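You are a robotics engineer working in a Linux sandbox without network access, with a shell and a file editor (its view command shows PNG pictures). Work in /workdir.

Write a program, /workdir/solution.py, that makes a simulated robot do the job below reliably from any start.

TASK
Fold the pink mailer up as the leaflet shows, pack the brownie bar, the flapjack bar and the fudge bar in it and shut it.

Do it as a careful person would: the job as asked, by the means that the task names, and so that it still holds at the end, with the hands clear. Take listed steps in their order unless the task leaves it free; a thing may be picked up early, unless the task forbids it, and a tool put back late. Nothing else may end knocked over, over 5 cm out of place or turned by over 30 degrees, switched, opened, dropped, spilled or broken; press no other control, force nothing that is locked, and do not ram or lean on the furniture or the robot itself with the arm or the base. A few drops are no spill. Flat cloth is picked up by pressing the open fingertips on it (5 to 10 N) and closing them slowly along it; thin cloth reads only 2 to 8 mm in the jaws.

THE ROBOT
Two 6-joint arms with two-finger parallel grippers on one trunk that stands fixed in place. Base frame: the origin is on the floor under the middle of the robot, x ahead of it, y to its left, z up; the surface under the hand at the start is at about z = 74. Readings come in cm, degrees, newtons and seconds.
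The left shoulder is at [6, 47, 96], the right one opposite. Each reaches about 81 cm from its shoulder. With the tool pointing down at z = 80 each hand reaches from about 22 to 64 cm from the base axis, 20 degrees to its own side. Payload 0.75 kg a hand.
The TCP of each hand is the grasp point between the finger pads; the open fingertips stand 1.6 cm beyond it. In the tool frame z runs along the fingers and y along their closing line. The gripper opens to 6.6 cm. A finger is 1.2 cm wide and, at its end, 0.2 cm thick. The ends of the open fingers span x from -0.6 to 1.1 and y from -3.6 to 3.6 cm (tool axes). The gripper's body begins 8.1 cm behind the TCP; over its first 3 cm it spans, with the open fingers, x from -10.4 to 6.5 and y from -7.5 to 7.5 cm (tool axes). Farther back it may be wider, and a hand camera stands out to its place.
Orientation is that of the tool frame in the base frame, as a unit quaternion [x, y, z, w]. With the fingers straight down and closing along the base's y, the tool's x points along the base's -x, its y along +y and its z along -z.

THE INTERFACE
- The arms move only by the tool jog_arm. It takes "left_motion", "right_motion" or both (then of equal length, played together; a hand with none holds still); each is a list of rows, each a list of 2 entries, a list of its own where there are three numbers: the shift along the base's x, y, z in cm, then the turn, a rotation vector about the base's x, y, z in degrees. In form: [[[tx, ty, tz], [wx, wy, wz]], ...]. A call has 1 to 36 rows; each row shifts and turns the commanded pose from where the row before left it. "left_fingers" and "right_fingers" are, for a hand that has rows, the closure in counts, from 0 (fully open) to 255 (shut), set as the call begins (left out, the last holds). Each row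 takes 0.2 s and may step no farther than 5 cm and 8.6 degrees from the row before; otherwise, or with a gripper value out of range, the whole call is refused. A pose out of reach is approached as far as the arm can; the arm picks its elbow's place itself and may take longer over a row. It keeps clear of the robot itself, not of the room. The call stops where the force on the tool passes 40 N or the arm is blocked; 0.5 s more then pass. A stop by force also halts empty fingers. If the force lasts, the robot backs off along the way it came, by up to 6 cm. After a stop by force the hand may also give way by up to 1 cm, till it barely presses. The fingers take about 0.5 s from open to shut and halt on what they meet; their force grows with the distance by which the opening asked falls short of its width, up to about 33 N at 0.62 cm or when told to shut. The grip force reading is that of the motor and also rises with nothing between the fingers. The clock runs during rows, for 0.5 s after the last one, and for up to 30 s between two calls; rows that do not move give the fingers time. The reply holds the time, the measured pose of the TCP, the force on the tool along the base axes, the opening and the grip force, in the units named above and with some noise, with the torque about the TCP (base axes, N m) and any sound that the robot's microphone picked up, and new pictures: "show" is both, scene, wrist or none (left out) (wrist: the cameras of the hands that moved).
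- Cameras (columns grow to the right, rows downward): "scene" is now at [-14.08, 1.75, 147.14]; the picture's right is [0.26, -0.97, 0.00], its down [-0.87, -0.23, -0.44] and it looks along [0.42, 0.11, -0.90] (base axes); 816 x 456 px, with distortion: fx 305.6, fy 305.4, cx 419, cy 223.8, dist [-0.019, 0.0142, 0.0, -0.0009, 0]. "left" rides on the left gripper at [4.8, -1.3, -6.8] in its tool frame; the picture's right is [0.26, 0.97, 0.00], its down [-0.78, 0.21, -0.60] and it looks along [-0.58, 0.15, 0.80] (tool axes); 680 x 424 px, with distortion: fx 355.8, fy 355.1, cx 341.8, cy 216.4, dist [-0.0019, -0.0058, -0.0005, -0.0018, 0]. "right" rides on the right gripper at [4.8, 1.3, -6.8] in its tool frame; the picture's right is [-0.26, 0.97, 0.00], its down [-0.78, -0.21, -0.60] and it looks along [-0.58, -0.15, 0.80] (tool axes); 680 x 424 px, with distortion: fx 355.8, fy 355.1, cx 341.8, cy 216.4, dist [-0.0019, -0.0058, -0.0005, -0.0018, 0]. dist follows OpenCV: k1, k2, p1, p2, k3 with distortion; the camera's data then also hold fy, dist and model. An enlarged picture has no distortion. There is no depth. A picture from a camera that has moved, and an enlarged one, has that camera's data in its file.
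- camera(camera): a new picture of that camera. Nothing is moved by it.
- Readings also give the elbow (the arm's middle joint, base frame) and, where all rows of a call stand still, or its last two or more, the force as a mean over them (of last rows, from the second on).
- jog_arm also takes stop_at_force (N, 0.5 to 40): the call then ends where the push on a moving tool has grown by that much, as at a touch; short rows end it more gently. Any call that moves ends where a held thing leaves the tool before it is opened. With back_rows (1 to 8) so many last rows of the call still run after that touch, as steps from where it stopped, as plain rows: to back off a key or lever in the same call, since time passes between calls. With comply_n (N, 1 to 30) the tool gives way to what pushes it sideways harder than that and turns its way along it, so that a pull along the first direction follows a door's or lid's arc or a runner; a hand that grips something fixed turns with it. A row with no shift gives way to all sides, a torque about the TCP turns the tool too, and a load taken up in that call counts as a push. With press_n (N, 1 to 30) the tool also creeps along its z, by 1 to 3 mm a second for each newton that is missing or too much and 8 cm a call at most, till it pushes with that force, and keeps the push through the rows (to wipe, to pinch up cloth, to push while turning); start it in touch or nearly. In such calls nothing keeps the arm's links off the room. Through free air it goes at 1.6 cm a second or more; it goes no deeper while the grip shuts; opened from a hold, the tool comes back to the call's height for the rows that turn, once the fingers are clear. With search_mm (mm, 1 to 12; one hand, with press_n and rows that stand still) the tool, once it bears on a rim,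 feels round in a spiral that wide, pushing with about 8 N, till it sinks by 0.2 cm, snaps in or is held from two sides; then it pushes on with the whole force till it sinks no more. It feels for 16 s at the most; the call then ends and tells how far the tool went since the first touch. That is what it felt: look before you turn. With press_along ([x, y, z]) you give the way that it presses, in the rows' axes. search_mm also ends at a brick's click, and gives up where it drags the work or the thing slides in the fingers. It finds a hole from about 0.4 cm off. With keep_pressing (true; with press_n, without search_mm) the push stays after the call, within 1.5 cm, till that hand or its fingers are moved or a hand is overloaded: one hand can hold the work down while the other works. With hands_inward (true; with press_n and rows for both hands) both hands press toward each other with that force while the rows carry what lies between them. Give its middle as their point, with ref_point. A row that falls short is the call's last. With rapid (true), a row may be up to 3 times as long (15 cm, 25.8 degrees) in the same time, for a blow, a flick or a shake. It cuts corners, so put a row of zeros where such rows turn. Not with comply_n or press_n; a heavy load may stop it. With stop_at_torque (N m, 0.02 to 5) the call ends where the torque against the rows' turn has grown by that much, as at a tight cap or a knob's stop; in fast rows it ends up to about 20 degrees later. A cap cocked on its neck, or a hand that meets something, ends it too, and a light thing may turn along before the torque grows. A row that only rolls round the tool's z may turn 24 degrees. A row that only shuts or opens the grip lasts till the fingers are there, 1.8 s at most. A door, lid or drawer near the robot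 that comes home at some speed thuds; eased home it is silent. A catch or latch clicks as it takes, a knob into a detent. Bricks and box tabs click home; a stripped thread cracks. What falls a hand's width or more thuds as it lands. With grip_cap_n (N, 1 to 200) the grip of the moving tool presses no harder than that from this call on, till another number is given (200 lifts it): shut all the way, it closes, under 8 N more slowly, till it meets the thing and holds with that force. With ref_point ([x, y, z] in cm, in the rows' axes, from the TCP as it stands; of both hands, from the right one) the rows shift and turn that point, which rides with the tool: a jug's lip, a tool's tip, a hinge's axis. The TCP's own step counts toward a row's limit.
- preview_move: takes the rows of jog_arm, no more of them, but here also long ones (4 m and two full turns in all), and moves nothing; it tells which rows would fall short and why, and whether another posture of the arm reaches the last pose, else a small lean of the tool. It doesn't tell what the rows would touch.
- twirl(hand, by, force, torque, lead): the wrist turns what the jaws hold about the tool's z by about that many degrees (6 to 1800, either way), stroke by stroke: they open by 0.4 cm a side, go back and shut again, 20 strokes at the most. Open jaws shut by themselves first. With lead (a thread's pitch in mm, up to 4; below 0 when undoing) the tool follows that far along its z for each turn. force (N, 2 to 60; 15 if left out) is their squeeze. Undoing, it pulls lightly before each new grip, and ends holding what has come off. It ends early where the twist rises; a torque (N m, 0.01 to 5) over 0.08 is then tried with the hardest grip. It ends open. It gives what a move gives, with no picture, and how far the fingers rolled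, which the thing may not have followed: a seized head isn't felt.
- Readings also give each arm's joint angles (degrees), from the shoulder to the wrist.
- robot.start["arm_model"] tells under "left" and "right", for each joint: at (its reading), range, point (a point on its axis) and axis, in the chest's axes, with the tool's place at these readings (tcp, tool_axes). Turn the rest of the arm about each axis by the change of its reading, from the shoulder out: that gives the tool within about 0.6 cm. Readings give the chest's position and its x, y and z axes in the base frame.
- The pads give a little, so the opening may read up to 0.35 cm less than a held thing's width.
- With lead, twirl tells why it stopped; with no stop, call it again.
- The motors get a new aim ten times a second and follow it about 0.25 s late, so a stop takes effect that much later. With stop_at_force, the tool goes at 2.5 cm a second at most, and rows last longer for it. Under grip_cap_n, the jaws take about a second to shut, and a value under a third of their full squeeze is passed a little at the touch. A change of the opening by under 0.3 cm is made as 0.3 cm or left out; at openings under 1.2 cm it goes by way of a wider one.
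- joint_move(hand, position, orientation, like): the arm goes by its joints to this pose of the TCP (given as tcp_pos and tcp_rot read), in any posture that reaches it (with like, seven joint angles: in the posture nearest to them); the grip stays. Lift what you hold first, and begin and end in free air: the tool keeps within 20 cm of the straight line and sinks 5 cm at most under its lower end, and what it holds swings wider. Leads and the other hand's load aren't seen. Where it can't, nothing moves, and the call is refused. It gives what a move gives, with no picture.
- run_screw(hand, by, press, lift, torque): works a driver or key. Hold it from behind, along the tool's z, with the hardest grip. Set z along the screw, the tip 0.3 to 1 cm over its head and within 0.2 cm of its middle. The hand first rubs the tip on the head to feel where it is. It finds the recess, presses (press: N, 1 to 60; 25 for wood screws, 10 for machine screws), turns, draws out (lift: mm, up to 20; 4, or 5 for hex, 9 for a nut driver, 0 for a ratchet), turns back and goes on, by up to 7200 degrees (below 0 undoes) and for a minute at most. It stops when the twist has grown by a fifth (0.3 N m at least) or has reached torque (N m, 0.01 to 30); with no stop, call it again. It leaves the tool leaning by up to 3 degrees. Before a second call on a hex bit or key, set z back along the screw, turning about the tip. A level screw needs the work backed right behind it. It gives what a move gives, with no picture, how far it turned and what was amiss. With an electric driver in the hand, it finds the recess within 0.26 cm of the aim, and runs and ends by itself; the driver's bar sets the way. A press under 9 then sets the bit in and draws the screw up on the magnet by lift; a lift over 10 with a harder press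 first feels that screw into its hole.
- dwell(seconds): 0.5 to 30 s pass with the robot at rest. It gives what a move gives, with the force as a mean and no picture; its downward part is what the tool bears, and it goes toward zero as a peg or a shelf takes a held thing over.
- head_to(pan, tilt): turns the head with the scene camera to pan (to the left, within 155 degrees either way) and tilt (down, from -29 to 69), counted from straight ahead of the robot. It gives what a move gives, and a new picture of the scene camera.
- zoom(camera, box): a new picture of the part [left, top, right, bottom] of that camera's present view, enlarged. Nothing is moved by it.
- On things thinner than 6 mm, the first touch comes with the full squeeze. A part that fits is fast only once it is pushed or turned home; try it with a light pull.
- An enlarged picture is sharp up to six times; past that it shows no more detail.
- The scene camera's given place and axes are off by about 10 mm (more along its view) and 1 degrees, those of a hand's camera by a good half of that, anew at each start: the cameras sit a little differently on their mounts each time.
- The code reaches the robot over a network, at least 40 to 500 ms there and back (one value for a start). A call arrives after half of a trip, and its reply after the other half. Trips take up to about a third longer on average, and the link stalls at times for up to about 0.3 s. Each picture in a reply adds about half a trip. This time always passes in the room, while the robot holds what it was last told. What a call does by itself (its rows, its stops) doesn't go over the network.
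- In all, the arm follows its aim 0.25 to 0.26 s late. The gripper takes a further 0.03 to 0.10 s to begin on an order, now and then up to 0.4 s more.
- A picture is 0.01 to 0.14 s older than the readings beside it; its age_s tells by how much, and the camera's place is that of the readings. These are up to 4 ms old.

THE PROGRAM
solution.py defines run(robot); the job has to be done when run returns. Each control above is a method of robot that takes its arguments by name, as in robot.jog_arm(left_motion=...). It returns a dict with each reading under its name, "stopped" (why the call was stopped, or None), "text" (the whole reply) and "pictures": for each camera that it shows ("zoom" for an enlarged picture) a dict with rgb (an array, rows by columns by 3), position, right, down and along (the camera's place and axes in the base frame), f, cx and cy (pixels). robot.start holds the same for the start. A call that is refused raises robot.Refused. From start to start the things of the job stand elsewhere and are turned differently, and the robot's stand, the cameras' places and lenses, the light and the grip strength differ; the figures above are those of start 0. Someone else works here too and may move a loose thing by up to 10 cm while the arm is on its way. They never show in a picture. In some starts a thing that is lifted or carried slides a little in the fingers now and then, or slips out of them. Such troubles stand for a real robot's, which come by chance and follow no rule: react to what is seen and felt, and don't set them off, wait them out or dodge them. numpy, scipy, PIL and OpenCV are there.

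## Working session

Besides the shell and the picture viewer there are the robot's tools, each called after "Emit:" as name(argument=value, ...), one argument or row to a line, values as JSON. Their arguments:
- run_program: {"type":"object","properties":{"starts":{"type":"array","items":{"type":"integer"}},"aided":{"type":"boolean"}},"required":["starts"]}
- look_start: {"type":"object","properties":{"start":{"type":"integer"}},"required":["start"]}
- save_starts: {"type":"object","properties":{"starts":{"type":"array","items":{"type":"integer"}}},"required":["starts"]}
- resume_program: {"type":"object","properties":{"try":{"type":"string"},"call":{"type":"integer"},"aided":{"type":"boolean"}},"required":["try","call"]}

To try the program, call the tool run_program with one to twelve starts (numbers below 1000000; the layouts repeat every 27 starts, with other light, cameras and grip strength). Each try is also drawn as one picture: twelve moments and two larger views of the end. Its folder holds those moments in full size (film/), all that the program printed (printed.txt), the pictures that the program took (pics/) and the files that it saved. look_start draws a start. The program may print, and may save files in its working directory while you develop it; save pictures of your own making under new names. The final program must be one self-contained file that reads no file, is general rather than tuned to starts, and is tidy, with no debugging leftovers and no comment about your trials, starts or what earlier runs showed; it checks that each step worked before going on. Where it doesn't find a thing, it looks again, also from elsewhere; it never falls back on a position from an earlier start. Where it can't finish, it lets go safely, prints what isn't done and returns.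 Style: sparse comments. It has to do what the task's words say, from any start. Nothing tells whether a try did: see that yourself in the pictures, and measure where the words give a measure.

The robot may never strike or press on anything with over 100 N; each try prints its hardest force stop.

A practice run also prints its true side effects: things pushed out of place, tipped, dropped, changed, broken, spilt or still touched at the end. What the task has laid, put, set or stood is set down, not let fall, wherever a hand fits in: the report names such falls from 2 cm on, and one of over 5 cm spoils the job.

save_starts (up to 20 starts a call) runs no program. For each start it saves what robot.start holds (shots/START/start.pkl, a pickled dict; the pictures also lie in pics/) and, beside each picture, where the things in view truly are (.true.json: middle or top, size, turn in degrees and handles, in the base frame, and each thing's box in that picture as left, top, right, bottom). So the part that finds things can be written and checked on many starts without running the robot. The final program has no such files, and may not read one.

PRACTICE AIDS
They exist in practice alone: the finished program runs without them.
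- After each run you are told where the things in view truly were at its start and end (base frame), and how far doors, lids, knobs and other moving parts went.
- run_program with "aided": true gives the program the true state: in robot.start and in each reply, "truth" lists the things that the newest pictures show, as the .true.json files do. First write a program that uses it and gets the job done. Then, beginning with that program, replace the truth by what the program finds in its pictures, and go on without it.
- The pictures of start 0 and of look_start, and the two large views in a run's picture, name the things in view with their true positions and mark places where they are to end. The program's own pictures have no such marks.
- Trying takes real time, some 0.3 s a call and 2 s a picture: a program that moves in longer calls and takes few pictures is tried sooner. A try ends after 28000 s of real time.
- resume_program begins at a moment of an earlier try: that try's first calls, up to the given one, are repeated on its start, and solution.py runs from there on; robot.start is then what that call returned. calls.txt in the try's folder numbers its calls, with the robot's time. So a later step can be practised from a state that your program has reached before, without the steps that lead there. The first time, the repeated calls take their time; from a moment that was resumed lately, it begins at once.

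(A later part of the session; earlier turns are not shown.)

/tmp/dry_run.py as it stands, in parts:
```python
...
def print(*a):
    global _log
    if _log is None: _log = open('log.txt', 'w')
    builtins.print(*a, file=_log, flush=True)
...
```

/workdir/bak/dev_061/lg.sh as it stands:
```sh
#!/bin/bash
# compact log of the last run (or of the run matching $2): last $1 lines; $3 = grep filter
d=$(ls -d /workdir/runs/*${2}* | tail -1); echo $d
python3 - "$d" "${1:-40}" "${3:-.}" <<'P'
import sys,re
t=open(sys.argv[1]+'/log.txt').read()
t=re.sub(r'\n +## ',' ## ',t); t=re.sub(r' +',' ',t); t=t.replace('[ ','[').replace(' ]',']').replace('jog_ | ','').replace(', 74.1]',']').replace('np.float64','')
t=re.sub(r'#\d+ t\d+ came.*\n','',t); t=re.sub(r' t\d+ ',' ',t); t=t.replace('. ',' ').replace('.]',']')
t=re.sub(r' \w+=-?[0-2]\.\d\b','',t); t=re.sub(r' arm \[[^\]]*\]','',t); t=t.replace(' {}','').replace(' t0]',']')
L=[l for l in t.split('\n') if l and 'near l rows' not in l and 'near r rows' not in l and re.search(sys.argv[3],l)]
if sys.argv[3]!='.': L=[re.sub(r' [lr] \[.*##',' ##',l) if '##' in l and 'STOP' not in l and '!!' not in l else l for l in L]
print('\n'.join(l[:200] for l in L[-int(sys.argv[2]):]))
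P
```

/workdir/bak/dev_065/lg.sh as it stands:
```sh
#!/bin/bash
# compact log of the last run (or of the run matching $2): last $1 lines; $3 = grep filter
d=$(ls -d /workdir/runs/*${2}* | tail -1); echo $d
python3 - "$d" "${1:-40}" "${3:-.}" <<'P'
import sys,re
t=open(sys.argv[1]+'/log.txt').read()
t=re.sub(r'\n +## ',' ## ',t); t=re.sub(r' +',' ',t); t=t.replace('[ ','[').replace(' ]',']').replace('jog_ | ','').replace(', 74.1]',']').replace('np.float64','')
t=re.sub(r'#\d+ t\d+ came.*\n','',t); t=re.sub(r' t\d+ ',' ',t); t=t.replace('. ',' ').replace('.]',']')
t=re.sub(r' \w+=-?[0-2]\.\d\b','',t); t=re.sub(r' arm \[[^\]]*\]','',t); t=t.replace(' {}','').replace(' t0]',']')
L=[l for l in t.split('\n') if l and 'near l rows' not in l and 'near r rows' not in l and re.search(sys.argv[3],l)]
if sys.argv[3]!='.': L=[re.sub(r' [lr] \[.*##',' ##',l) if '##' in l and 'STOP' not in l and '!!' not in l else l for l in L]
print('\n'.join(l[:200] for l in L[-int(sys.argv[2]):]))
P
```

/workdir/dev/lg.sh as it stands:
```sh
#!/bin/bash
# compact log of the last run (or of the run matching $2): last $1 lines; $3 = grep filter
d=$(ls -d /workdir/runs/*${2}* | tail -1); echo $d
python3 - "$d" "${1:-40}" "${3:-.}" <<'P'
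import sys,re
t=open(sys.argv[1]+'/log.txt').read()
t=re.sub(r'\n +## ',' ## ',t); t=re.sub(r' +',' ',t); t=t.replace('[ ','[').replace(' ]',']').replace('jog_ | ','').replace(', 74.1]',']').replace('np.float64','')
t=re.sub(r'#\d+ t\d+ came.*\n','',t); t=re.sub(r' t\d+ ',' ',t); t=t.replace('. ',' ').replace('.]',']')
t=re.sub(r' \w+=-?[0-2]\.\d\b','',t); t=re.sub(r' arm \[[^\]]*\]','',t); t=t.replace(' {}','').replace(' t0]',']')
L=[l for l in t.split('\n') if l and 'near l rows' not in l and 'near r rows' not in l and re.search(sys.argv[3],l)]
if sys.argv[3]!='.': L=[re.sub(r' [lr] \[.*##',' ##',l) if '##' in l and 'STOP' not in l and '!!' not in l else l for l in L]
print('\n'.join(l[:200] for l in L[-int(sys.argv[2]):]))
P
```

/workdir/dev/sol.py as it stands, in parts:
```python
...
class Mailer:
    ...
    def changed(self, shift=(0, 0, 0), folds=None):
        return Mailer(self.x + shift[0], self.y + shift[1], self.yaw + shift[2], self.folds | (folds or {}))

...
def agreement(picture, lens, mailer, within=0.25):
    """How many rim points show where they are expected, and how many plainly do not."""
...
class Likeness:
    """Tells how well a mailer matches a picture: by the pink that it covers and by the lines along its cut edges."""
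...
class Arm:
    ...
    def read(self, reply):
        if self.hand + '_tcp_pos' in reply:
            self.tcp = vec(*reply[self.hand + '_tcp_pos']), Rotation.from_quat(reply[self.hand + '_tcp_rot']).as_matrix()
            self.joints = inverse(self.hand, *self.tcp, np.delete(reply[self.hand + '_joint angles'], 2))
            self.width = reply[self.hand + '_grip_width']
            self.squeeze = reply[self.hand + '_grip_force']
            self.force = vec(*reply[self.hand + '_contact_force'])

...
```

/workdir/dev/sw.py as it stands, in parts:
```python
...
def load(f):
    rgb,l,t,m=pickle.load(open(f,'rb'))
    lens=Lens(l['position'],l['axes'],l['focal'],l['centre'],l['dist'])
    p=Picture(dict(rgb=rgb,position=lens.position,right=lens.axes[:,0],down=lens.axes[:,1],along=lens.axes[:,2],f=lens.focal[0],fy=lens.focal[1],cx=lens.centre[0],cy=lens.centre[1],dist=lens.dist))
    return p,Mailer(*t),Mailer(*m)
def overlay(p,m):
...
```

View /tmp/m.png

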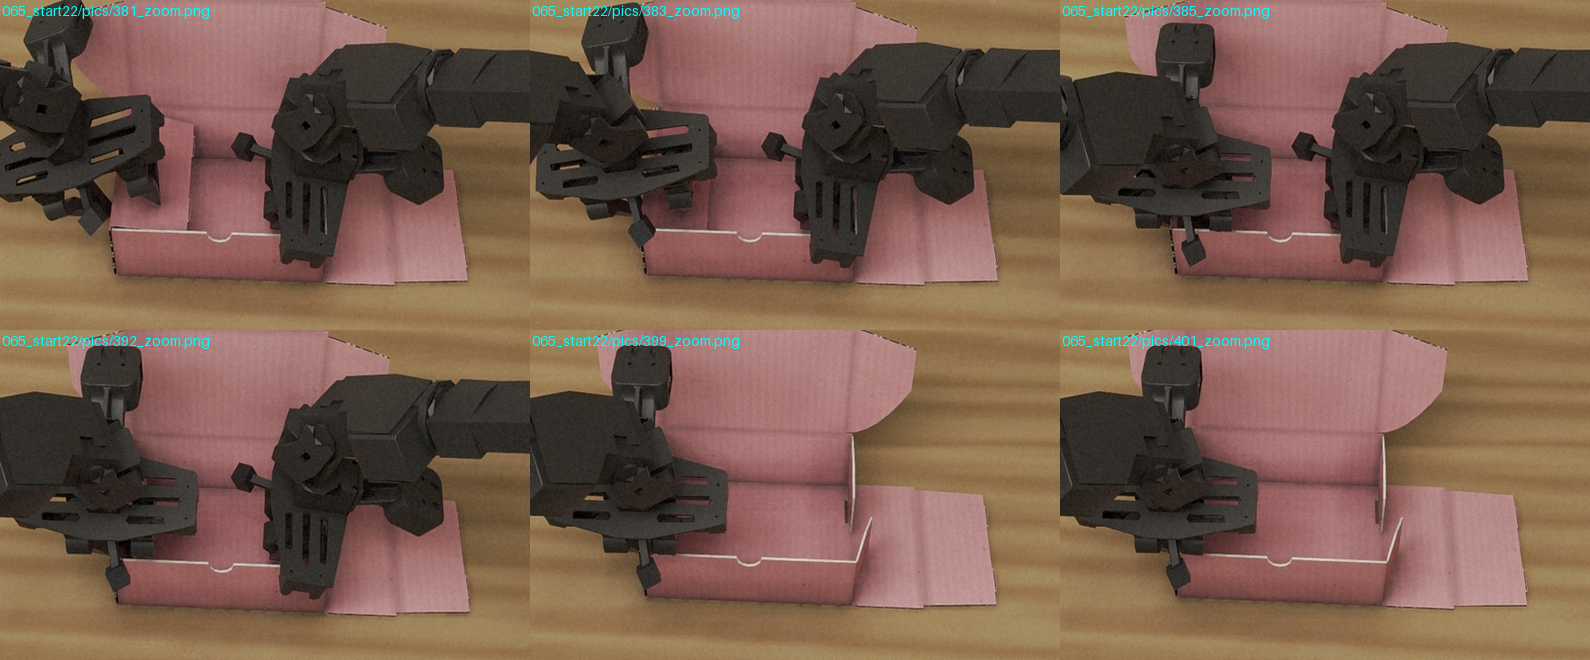

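```bash
cd /workdir; dev/lg.sh 400 065_start24 | sed -n '/checkpoint k/,$p' | grep "survey\|STOP\|##\|Trouble" | cut -c1-150; dev/lg.sh 400 065_start0 | sed -n '/checkpoint k/,$p' | grep "survey\|STOP\|Trouble\|##" | cut -c1-150;  grep -h -B3 "STOP.*force" runs/065_start{0,24}/log.txt | cut -c1-190
```

```text
#502 zoom ## [[41.2, 0.8] 1] T=63 lt=88 rt=89 lw=96 rw=97
 survey [41.32 0.78 0.49] off [0.12 -0.02 -0.51] (193, 12) B:92
#507 zoom ## [[41.0, 0.8] 2] F=89 B=91 Lid=44 T=71 lfe=90 lo=90 lt=88 li=92 rt=89 lw=96 rw=97
#511 zoom ## [[40.9, 0.8] 2] F=89 B=91 Lid=48 T=112 lfe=90 lo=90 lt=88 li=92 rt=89 lw=96 rw=97
#513 zoom ## [[41.0, 0.9] 2] F=89 B=91 Lid=66 T=110 lfe=90 lo=90 lt=88 li=92 rt=89 lw=96 rw=97
#515 zoom ## [[40.9, 0.9] 2] F=89 B=91 Lid=74 T=101 lfe=90 lo=90 lt=88 li=92 rt=89 lw=96 rw=97
#517 zoom ## [[40.9, 0.9] 2] F=89 B=91 Lid=91 T=89 lfe=90 lo=90 lt=88 li=92 rt=89 lw=96 rw=97
#521 zoom ## [[40.9, 0.9] 2] F=89 Lid=91 T=88 lfe=90 lo=90 lt=88 li=92 rt=89 lw=96
 survey [41.01 0.95 1.95] off [0.11 0.05 -0.05] (136, 68) B:96 Lid:48 T:56
#522 head ## [[40.9, 0.9] 2] F=89 Lid=91 T=88 lfe=90 lo=90 lt=88 li=92 rt=89 lw=96
#523 zoom ## [[40.9, 0.9] 2] F=89 Lid=91 T=88 lfe=90 lo=90 lt=88 li=92 rt=89 lw=96
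 survey [41.11 0.95 1.91] off [0.21 0.05 -0.09] (178, 15) B:92 Lid:54 T:50
#527 zoom ## [[40.9, 0.9] 2] F=89 B=91 Lid=91 T=88 lfe=90 lo=90 lt=88 li=92 rt=89 lw=96 rw=97
#531 zoom ## [[40.9, 0.9] 2] F=89 B=91 Lid=91 T=88 lfe=90 lo=90 lt=88 li=92 rt=89 ri=92 rw=97
#533 zoom ## [[40.9, 0.9] 2] F=89 B=91 Lid=91 T=88 lfe=90 rfe=90 lo=90 lt=88 li=92 rt=89 rw=97
#535 zoom ## [[40.9, 0.9] 2] F=89 B=91 Lid=91 T=88 lfe=90 lo=90 lt=88 li=92 rt=89 lw=96 rw=97
#537 zoom ## [[40.9, 0.9] 2] F=89 B=91 Lid=91 T=88 lfe=90 lo=90 lt=88 li=92 rt=89 lw=96 rw=97
#541 zoom ## [[41.0, 0.9] 2] F=89 Lid=92 T=88 lfe=90 lo=90 lt=88 li=92 rt=89 lw=96
 survey [41.09 0.95 1.89] off [0.09 0.05 -0.11] (156, 38) B:93 Lid:54 T:45
#542 head ## [[41.0, 0.9] 2] F=89 Lid=92 T=88 lfe=90 lo=90 lt=88 li=92 rt=89 lw=96
#543 zoom ## [[41.0, 0.9] 2] F=89 Lid=92 T=88 lfe=90 lo=90 lt=88 li=92 rt=89 lw=96
 survey [41.12 0.95 1.94] off [0.12 0.05 -0.06] (179, 15) B:92 Lid:54 T:86
#547 zoom ## [[41.0, 0.9] 2] F=89 B=90 Lid=92 T=88 lfe=90 lo=90 lt=88 li=92 rt=89 lw=96 rw=97
#551 zoom ## [[41.0, 0.9] 2] F=89 B=90 Lid=92 T=88 lfe=90 lo=90 lt=88 li=92 rt=89 ri=92 rw=97
#553 zoom ## [[41.0, 0.9] 2] F=89 B=90 Lid=92 T=88 lfe=90 rfe=90 lo=90 lt=88 li=92 rt=89 rw=97
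#555 zoom ## [[41.0, 0.9] 2] F=89 B=90 Lid=92 T=88 lfe=90 lo=90 lt=88 li=92 rt=89 lw=96 rw=97
#557 zoom ## [[41.0, 0.9] 2] F=89 B=90 Lid=92 T=88 lfe=90 lo=90 lt=88 li=92 rt=89 lw=96 rw=97
#561 zoom ## [[41.0, 0.9] 2] F=89 Lid=92 T=88 lfe=90 lo=90 lt=88 li=92 rt=89 lw=96
 survey [41.09 0.94 1.85] off [0.09 0.04 -0.15] (156, 40) B:93 Lid:54 T:45
#562 head ## [[41.0, 0.9] 2] F=89 Lid=92 T=88 lfe=90 lo=90 lt=88 li=92 rt=89 lw=96
#563 zoom ## [[41.0, 0.9] 2] F=89 Lid=92 T=88 lfe=90 lo=90 lt=88 li=92 rt=89 lw=96
 survey [41.13 0.95 1.91] off [0.13 0.05 -0.09] (181, 16) B:92 Lid:54 T:86
Trouble FINAL the lid is not shut
#513 zoom ## [[40.8, 0.6] 0] T=63 rt=90 lw=98 rw=97
 survey [41.3 0.69 0.08] off [0.5 0.09 0.08] (218, 11) B:91
#518 zoom ## [[40.6, 0.7] 1] F=90 B=91 Lid=42 T=72 lfe=90 lo=90 lt=88 li=93 rt=90 lw=98 rw=97
#522 zoom ## [[40.4, 0.7] 2] F=90 B=91 Lid=46 T=113 lfe=90 lo=90 lt=88 li=93 rt=90 lw=98 rw=97
#524 zoom ## [[40.5, 0.8] 2] F=90 B=91 Lid=64 T=111 lfe=90 lo=90 lt=88 li=93 rt=90 lw=98 rw=97
#526 zoom ## [[40.5, 0.8] 2] F=90 B=91 Lid=71 T=103 lfe=90 lo=90 lt=88 li=93 rt=90 lw=98 rw=97
#528 zoom ## [[40.5, 0.8] 2] F=89 B=91 Lid=91 T=89 lfe=90 lo=90 lt=88 li=93 rt=90 lw=98 rw=97
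#532 zoom ## [[40.5, 0.8] 2] F=89 Lid=91 T=88 lfe=90 lo=90 lt=88 li=93 rt=90 lw=98
 survey [41.02 1.02 1.63] off [0.52 0.22 -0.37] (199, 1) B:90 Lid:93 T:121
#385 t852 zoom
      ## [[40.7, 0.6, 74.1] 0 t0] F=87 lfe=90 rfe=90 lbe=90 rbe=90 lo=90 lt=88 li=92 ro=89 rt=100 ri=64
#386 t855 jog_ | l [-6.19  5.39 10.14] e[-0.73 -1.11 -1.24] F[ 15. -27. -16.] w0.00/26
#387 t856 join | l [-6.36  5.98 11.31] e[-0.91 -0.53 -0.07] F[-6.  7. -1.] w0.00/0 STOP stopped (left hand): the force on the tool passed its limit at 40 N (the readings are from
--
#371 t827 zoom
      ## [[40.9, 0.6, 74.1] 0 t0] F=87 lfe=90 rfe=90 lbe=90 rbe=90 lo=90 lt=88 li=91 ro=89 rt=87 ri=82
#372 t831 jog_ | l [-6.07  5.5  10.41] e[-0.61 -1.04 -0.97] F[ 16. -26. -17.] w0.00/21
#373 t832 join | l [-6.07  6.39 11.75] e[-0.62 -0.14  0.37] F[-7.  6. -1.] w1.00/0 STOP stopped (left hand): the force on the tool passed its limit at 42 N (the readings are from
```

```bash
cd /workdir; dev/lg.sh 900 065_start0 | sed -n '/checkpoint gr/,/done the right/p' | cut -c1-200 | sed 's/lfe=.*li=9[0-9]//'; ls runs/065_start0/pics | grep zoom.png | tail -24 | tr '\n' ' '
```

```text
=== checkpoint gr at call 372
#375 l [-1.27 4.95 2.44] e[-0.07 -0.05 -0.06] F[-8 8 3] w0.00/26 | r [-3.48 -16.62 5.16] e[-0.18 -0.17 -0.18] F[-6 -3 6] w4.60/0
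#376 l [-1.11 4.78 0.15] e[0.09 -0.22 0.05] F[3 -4 21] w0.00/26
#377 jog_ (l F20) | r [-3.57 -8.55 6.02] e[-0.27 -0.19 -0.34] F[-1 -4 -6] w4.60/1
#378 jog_ (l F21) | r [-2.55 -7.61 5.13] e[-0.25 -0.09 0.16] F[-9 -10 3] w4.64/1
#379 zoom ## [[40.6, 0.4] -1] F=87  ro=91 rt=74 ri=26
#380 jog_ (l F21) | r [-1.66 -7.96 3.93] e[0.14 -0.18 0.45] F[-7 -11 4] w3.64/2
#381 zoom ## [[40.6, 0.5] 0] F=87  ro=91 rt=80 ri=48
#382 jog_ (l F21) | r [-1.48 -8.23 1.85] e[0.32 -0.01 0.65] F[-5 -10 4] w2.80/1
#383 zoom ## [[40.6, 0.5] 0] F=87  ro=90 rt=103 ri=52
#384 jog_ (l F20) | r [-1.92 -9.06 3.01] e[-0.12 1.01 0.31] F[6 15 -7] w2.04/2
#385 zoom ## [[40.7, 0.6] 0] F=87  ro=89 rt=100 ri=64
#386 l [-6.19 5.39 10.14] e[-0.73 -1.11 -1.24] F[15 -27 -16] w0.00/26
#387 join | l [-6.36 5.98 11.31] e[-0.91 -0.53 -0.07] F[-6 7 -1] w0.00/0 STOP stopped (left hand): the force on the tool passed its limit at 40 N (the readings are from
#388 r [-4.3 -4.15 5.78] e[-2.5 5.12 3.38] F[-4 -11 4] w0.88/1 heard:click, click HEARD heard: click, click
#389 zoom ## [[38.4, 6.3] 10] F=89  ro=90 rt=89 ri=90
#390 r [-4.36 -4.12 5.69] e[-2.56 5.25 3.29] F[-1 -2 2] w0.60/16
#391 zoom ## [[39.6, 6.4, 74.8] 3 t4] F=89  ro=90 rt=90 ri=90
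#392 r [-6.16 -0.49 7.38] e[-1.8 3.63 1.69] F[-2 -13 -10] w0.60/16
#393 r [-4.04 -4.37 5.65] e[-2.24 5 3.25] F[2 2 2] w1.60/0
#394 r [-4.5 -3.57 6.02] e[-2.7 5.05 3.02] F[-5 -10 2] w6.60/0
#395 r [-7.39 -3.74 14.03] e[-2.81 4.88 2.47] F[1 -0 -6] w6.60/0
#397 zoom ## [[37.8, 10.8] 6] F=89 B=89 rfe=90 rbe=90 lt=87 ro=90 rt=90 ri=90
 survey [38.75 6.82 9.6] off [0.95 -3.98 3.6] (35, 187) B:7 ro:95 rt:97 ri:93
#398 head ## [[37.8, 10.8] 6] F=89 B=89 rfe=90 rbe=90 lt=87 ro=90 rt=90 ri=90
#399 zoom ## [[37.8, 10.8] 6] F=89 B=89 rfe=90 rbe=90 lt=87 ro=90 rt=90 ri=90
 survey [38.29 10.98 5.97] off [0.49 0.18 -0.03] (203, 4) B:89 ro:89 rt:99 ri:90
=== done the right side wall sim 870 real 249 cpu 8
369_zoom.png 378_zoom.png 388_zoom.png 420_zoom.png 427_zoom.png 429_zoom.png 431_zoom.png 433_zoom.png 437_zoom.png 440_zoom.png 446_zoom.png 448_zoom.png 458_zoom.png 505_zoom.png 517_zoom.png 535_zoom.png 555_zoom.png 564_zoom.png 569_zoom.png 573_zoom.png 575_zoom.png 577_zoom.png 579_zoom.png 584_zoom.png 
```

```bash
cd /workdir; python3 - <<'E'
from PIL import Image, ImageDraw
fs=['runs/065_start0/pics/%s_zoom.png'%n for n in ('431','433','437','440')]
ims=[Image.open(f).convert('RGB') for f in fs]; ims=[i.resize((750,420),Image.LANCZOS) for i in ims]
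W=Image.new('RGB',(1500,840))
for k,(i,f) in enumerate(zip(ims,fs)):
    i=i.point(lambda v:255*(v/255)**0.7); ImageDraw.Draw(i).text((2,2),f[5:],fill=(0,255,255),font_size=14); W.paste(i,(k%2*750,k//2*420))
W.save('/tmp/m.png')
E
```

```text
(no output)
```

View /tmp/m.png

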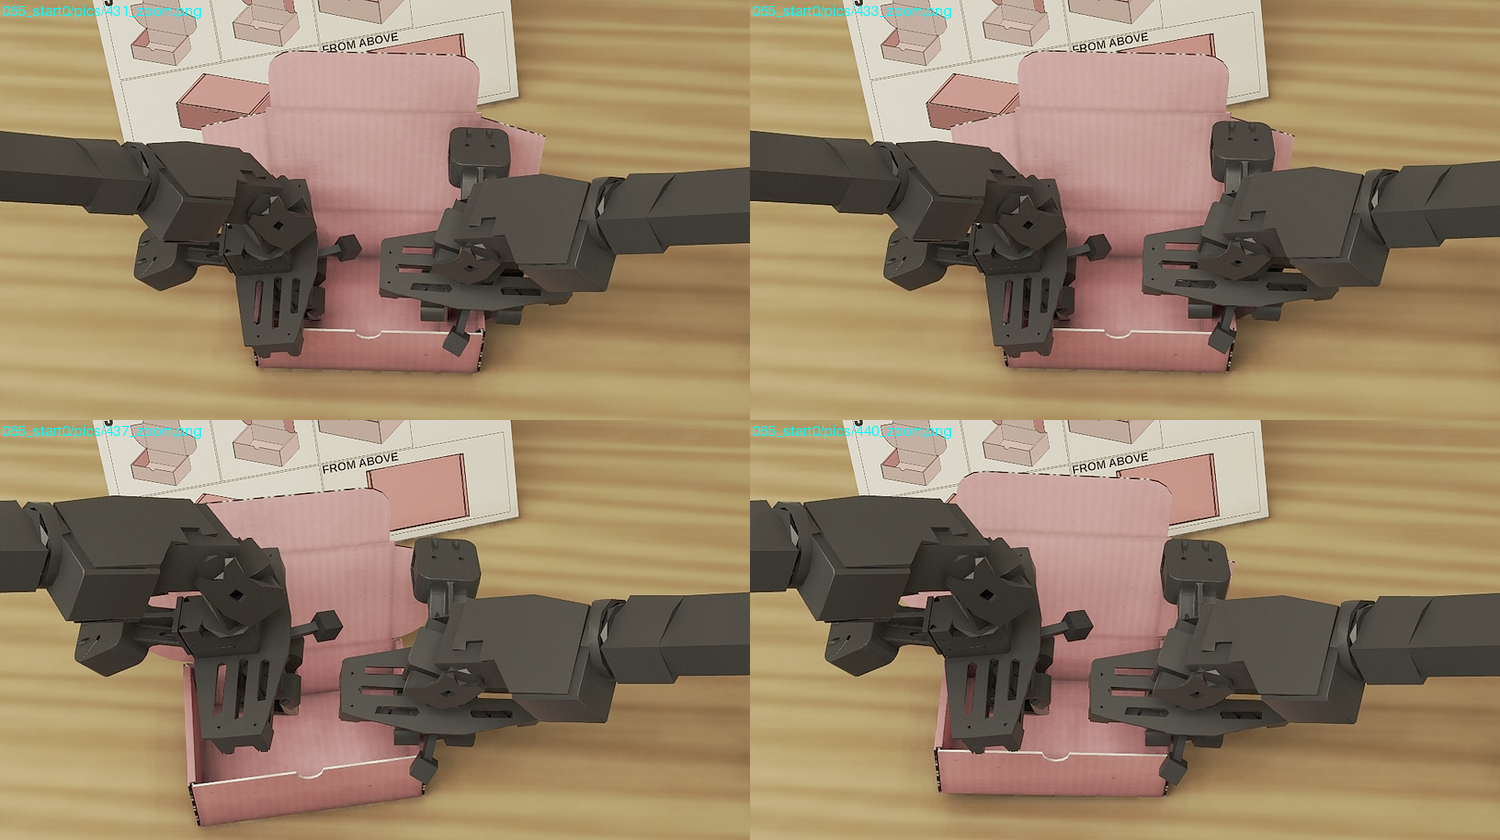

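```bash
cd /workdir; grep -l "join.*STOP" runs/06[235]*/log.txt; for s in 0 5 6 8 12 13 16 19 22 24; do python3 - $s <<'E'
import re,sys
t=open(f'/workdir/runs/065_start{sys.argv[1]}/log.txt').read()
for side,a,b in (('l','checkpoint gl','done the left'),('r','checkpoint gr','done the right')):
    if a not in t or b not in t: continue
    out=[]; w=None
    for l in t[t.index(a):t.index(b)].split('\n'):
        m=re.search(r'\| '+side+r' \[([^\]]*)\] e\[([^\]]*)\] F\[([^\]]*)\] w([\d.]+)/(\d+)',l)
        if m: w=m; 
        if m and 'lick' in l: out.append('CLICK F%s'%m[3].split()[2])
        if 'STOP' in l: out.append('s')
        v=re.findall(side+r'[ti]=(\d+)',l)
        if len(v)==2 and w and float(w[4])<3.1: out.append(f"{w[4]}:{v[0]}/{v[1]}(y{abs(float(w[2].split()[1])):.1f})")
    print(sys.argv[1],side,' '.join(out))
E
done
```

```text
runs/063_start15/log.txt
runs/063_start18/log.txt
runs/065_start0/log.txt
runs/065_start24/log.txt
0 l 2.76:102/55(y0.0) 2.24:94/72(y0.9) s 1.00:74/104(y0.0) 0.56:74/107(y0.2) CLICK F19.
0 r 2.80:103/52(y0.0) 2.04:100/64(y1.0) s CLICK F4. 0.88:89/90(y5.1) 0.60:90/90(y5.2)
5 l 2.90:103/54(y0.2) s 2.14:88/81(y0.9) s 0.81:74/104(y0.0) 0.57:73/108(y0.1) CLICK F19.
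6 l 2.77:102/54(y0.1) 2.16:100/65(y1.2) 1.34:91/76(y0.2) 1.36:91/77(y0.4) 2.96:90/68(y0.1) s 2.10:90/78(y0.8) 1.13:79/92(y0.0) 1.03:77/96(y0.1) 2.81:78/81(y0.1) 1.99:77/97(y0.8) s 0.97:73/104(y0.1) 0.57:74/107(y0.1) CLICK F21.
8 l 3.02:102/53(y0.3) s 2.10:91/77(y1.1) s 0.84:74/103(y0.0) 0.56:71/109(y0.1) CLICK F19.
12 l 2.73:100/57(y0.1) s 2.07:88/81(y0.6) s 0.82:74/105(y0.0) 0.55:74/107(y0.1) CLICK F19.
13 l s 2.93:100/58(y0.3) s 2.05:97/68(y1.4) 1.06:78/94(y0.1) 0.57:74/106(y0.2) CLICK F20.
16 l 2.90:102/55(y0.1) s 2.17:87/82(y0.9) 1.08:79/95(y0.1) 0.56:73/107(y0.1) CLICK F18.
19 l 3.00:102/53(y0.2) 2.24:87/82(y0.9) 1.04:78/95(y0.1) 0.59:74/106(y0.2) CLICK F19.
22 l 2.99:102/54(y0.2) s 2.12:90/78(y1.1) s 0.83:74/104(y0.1) 0.56:73/108(y0.1) CLICK F19.
24 l 2.76:103/55(y0.1) s 2.12:90/78(y1.0) 1.08:79/94(y0.1) 0.56:73/107(y0.2) CLICK F16.
24 r 3.04:103/53(y0.0) s 2.20:87/82(y0.7) s 0.84:84/96(y4.7) 0.60:85/95(y5.0) CLICK F15.
```

```bash
cd /workdir; cat > /tmp/t.py <<'E'
from sw import *
p,t,m=load('/workdir/runs/065_start24/sw_521.pkl')
a=overlay(p,m); s=m.changed(folds={'lid':91,'tuck':88,'back':90}); b=overlay(p,s)
ev=np.uint8(127+127*(p.pink-p.wood))
for blur in (4,2,0.8):
    L=Likeness(p,blur); print(blur,[round(L(x)) for x in (m,s,s.changed(folds={'lid':45,'tuck':66}),s.changed(folds={'lid':70,'tuck':100}))])
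print(agreement(p,p.lens,s))
cv2.imwrite('/tmp/m.png',np.vstack([np.hstack([p.rgb,a]),np.hstack([b,np.dstack([ev]*3)])])[...,::-1])
E
dev/py /tmp/t.py
```

```text
4 [95022, 94875, 94982, 94649]
2 [92007, 93106, 93145, 92942]
0.8 [90328, 92187, 92160, 92071]
[170.  11.]
```

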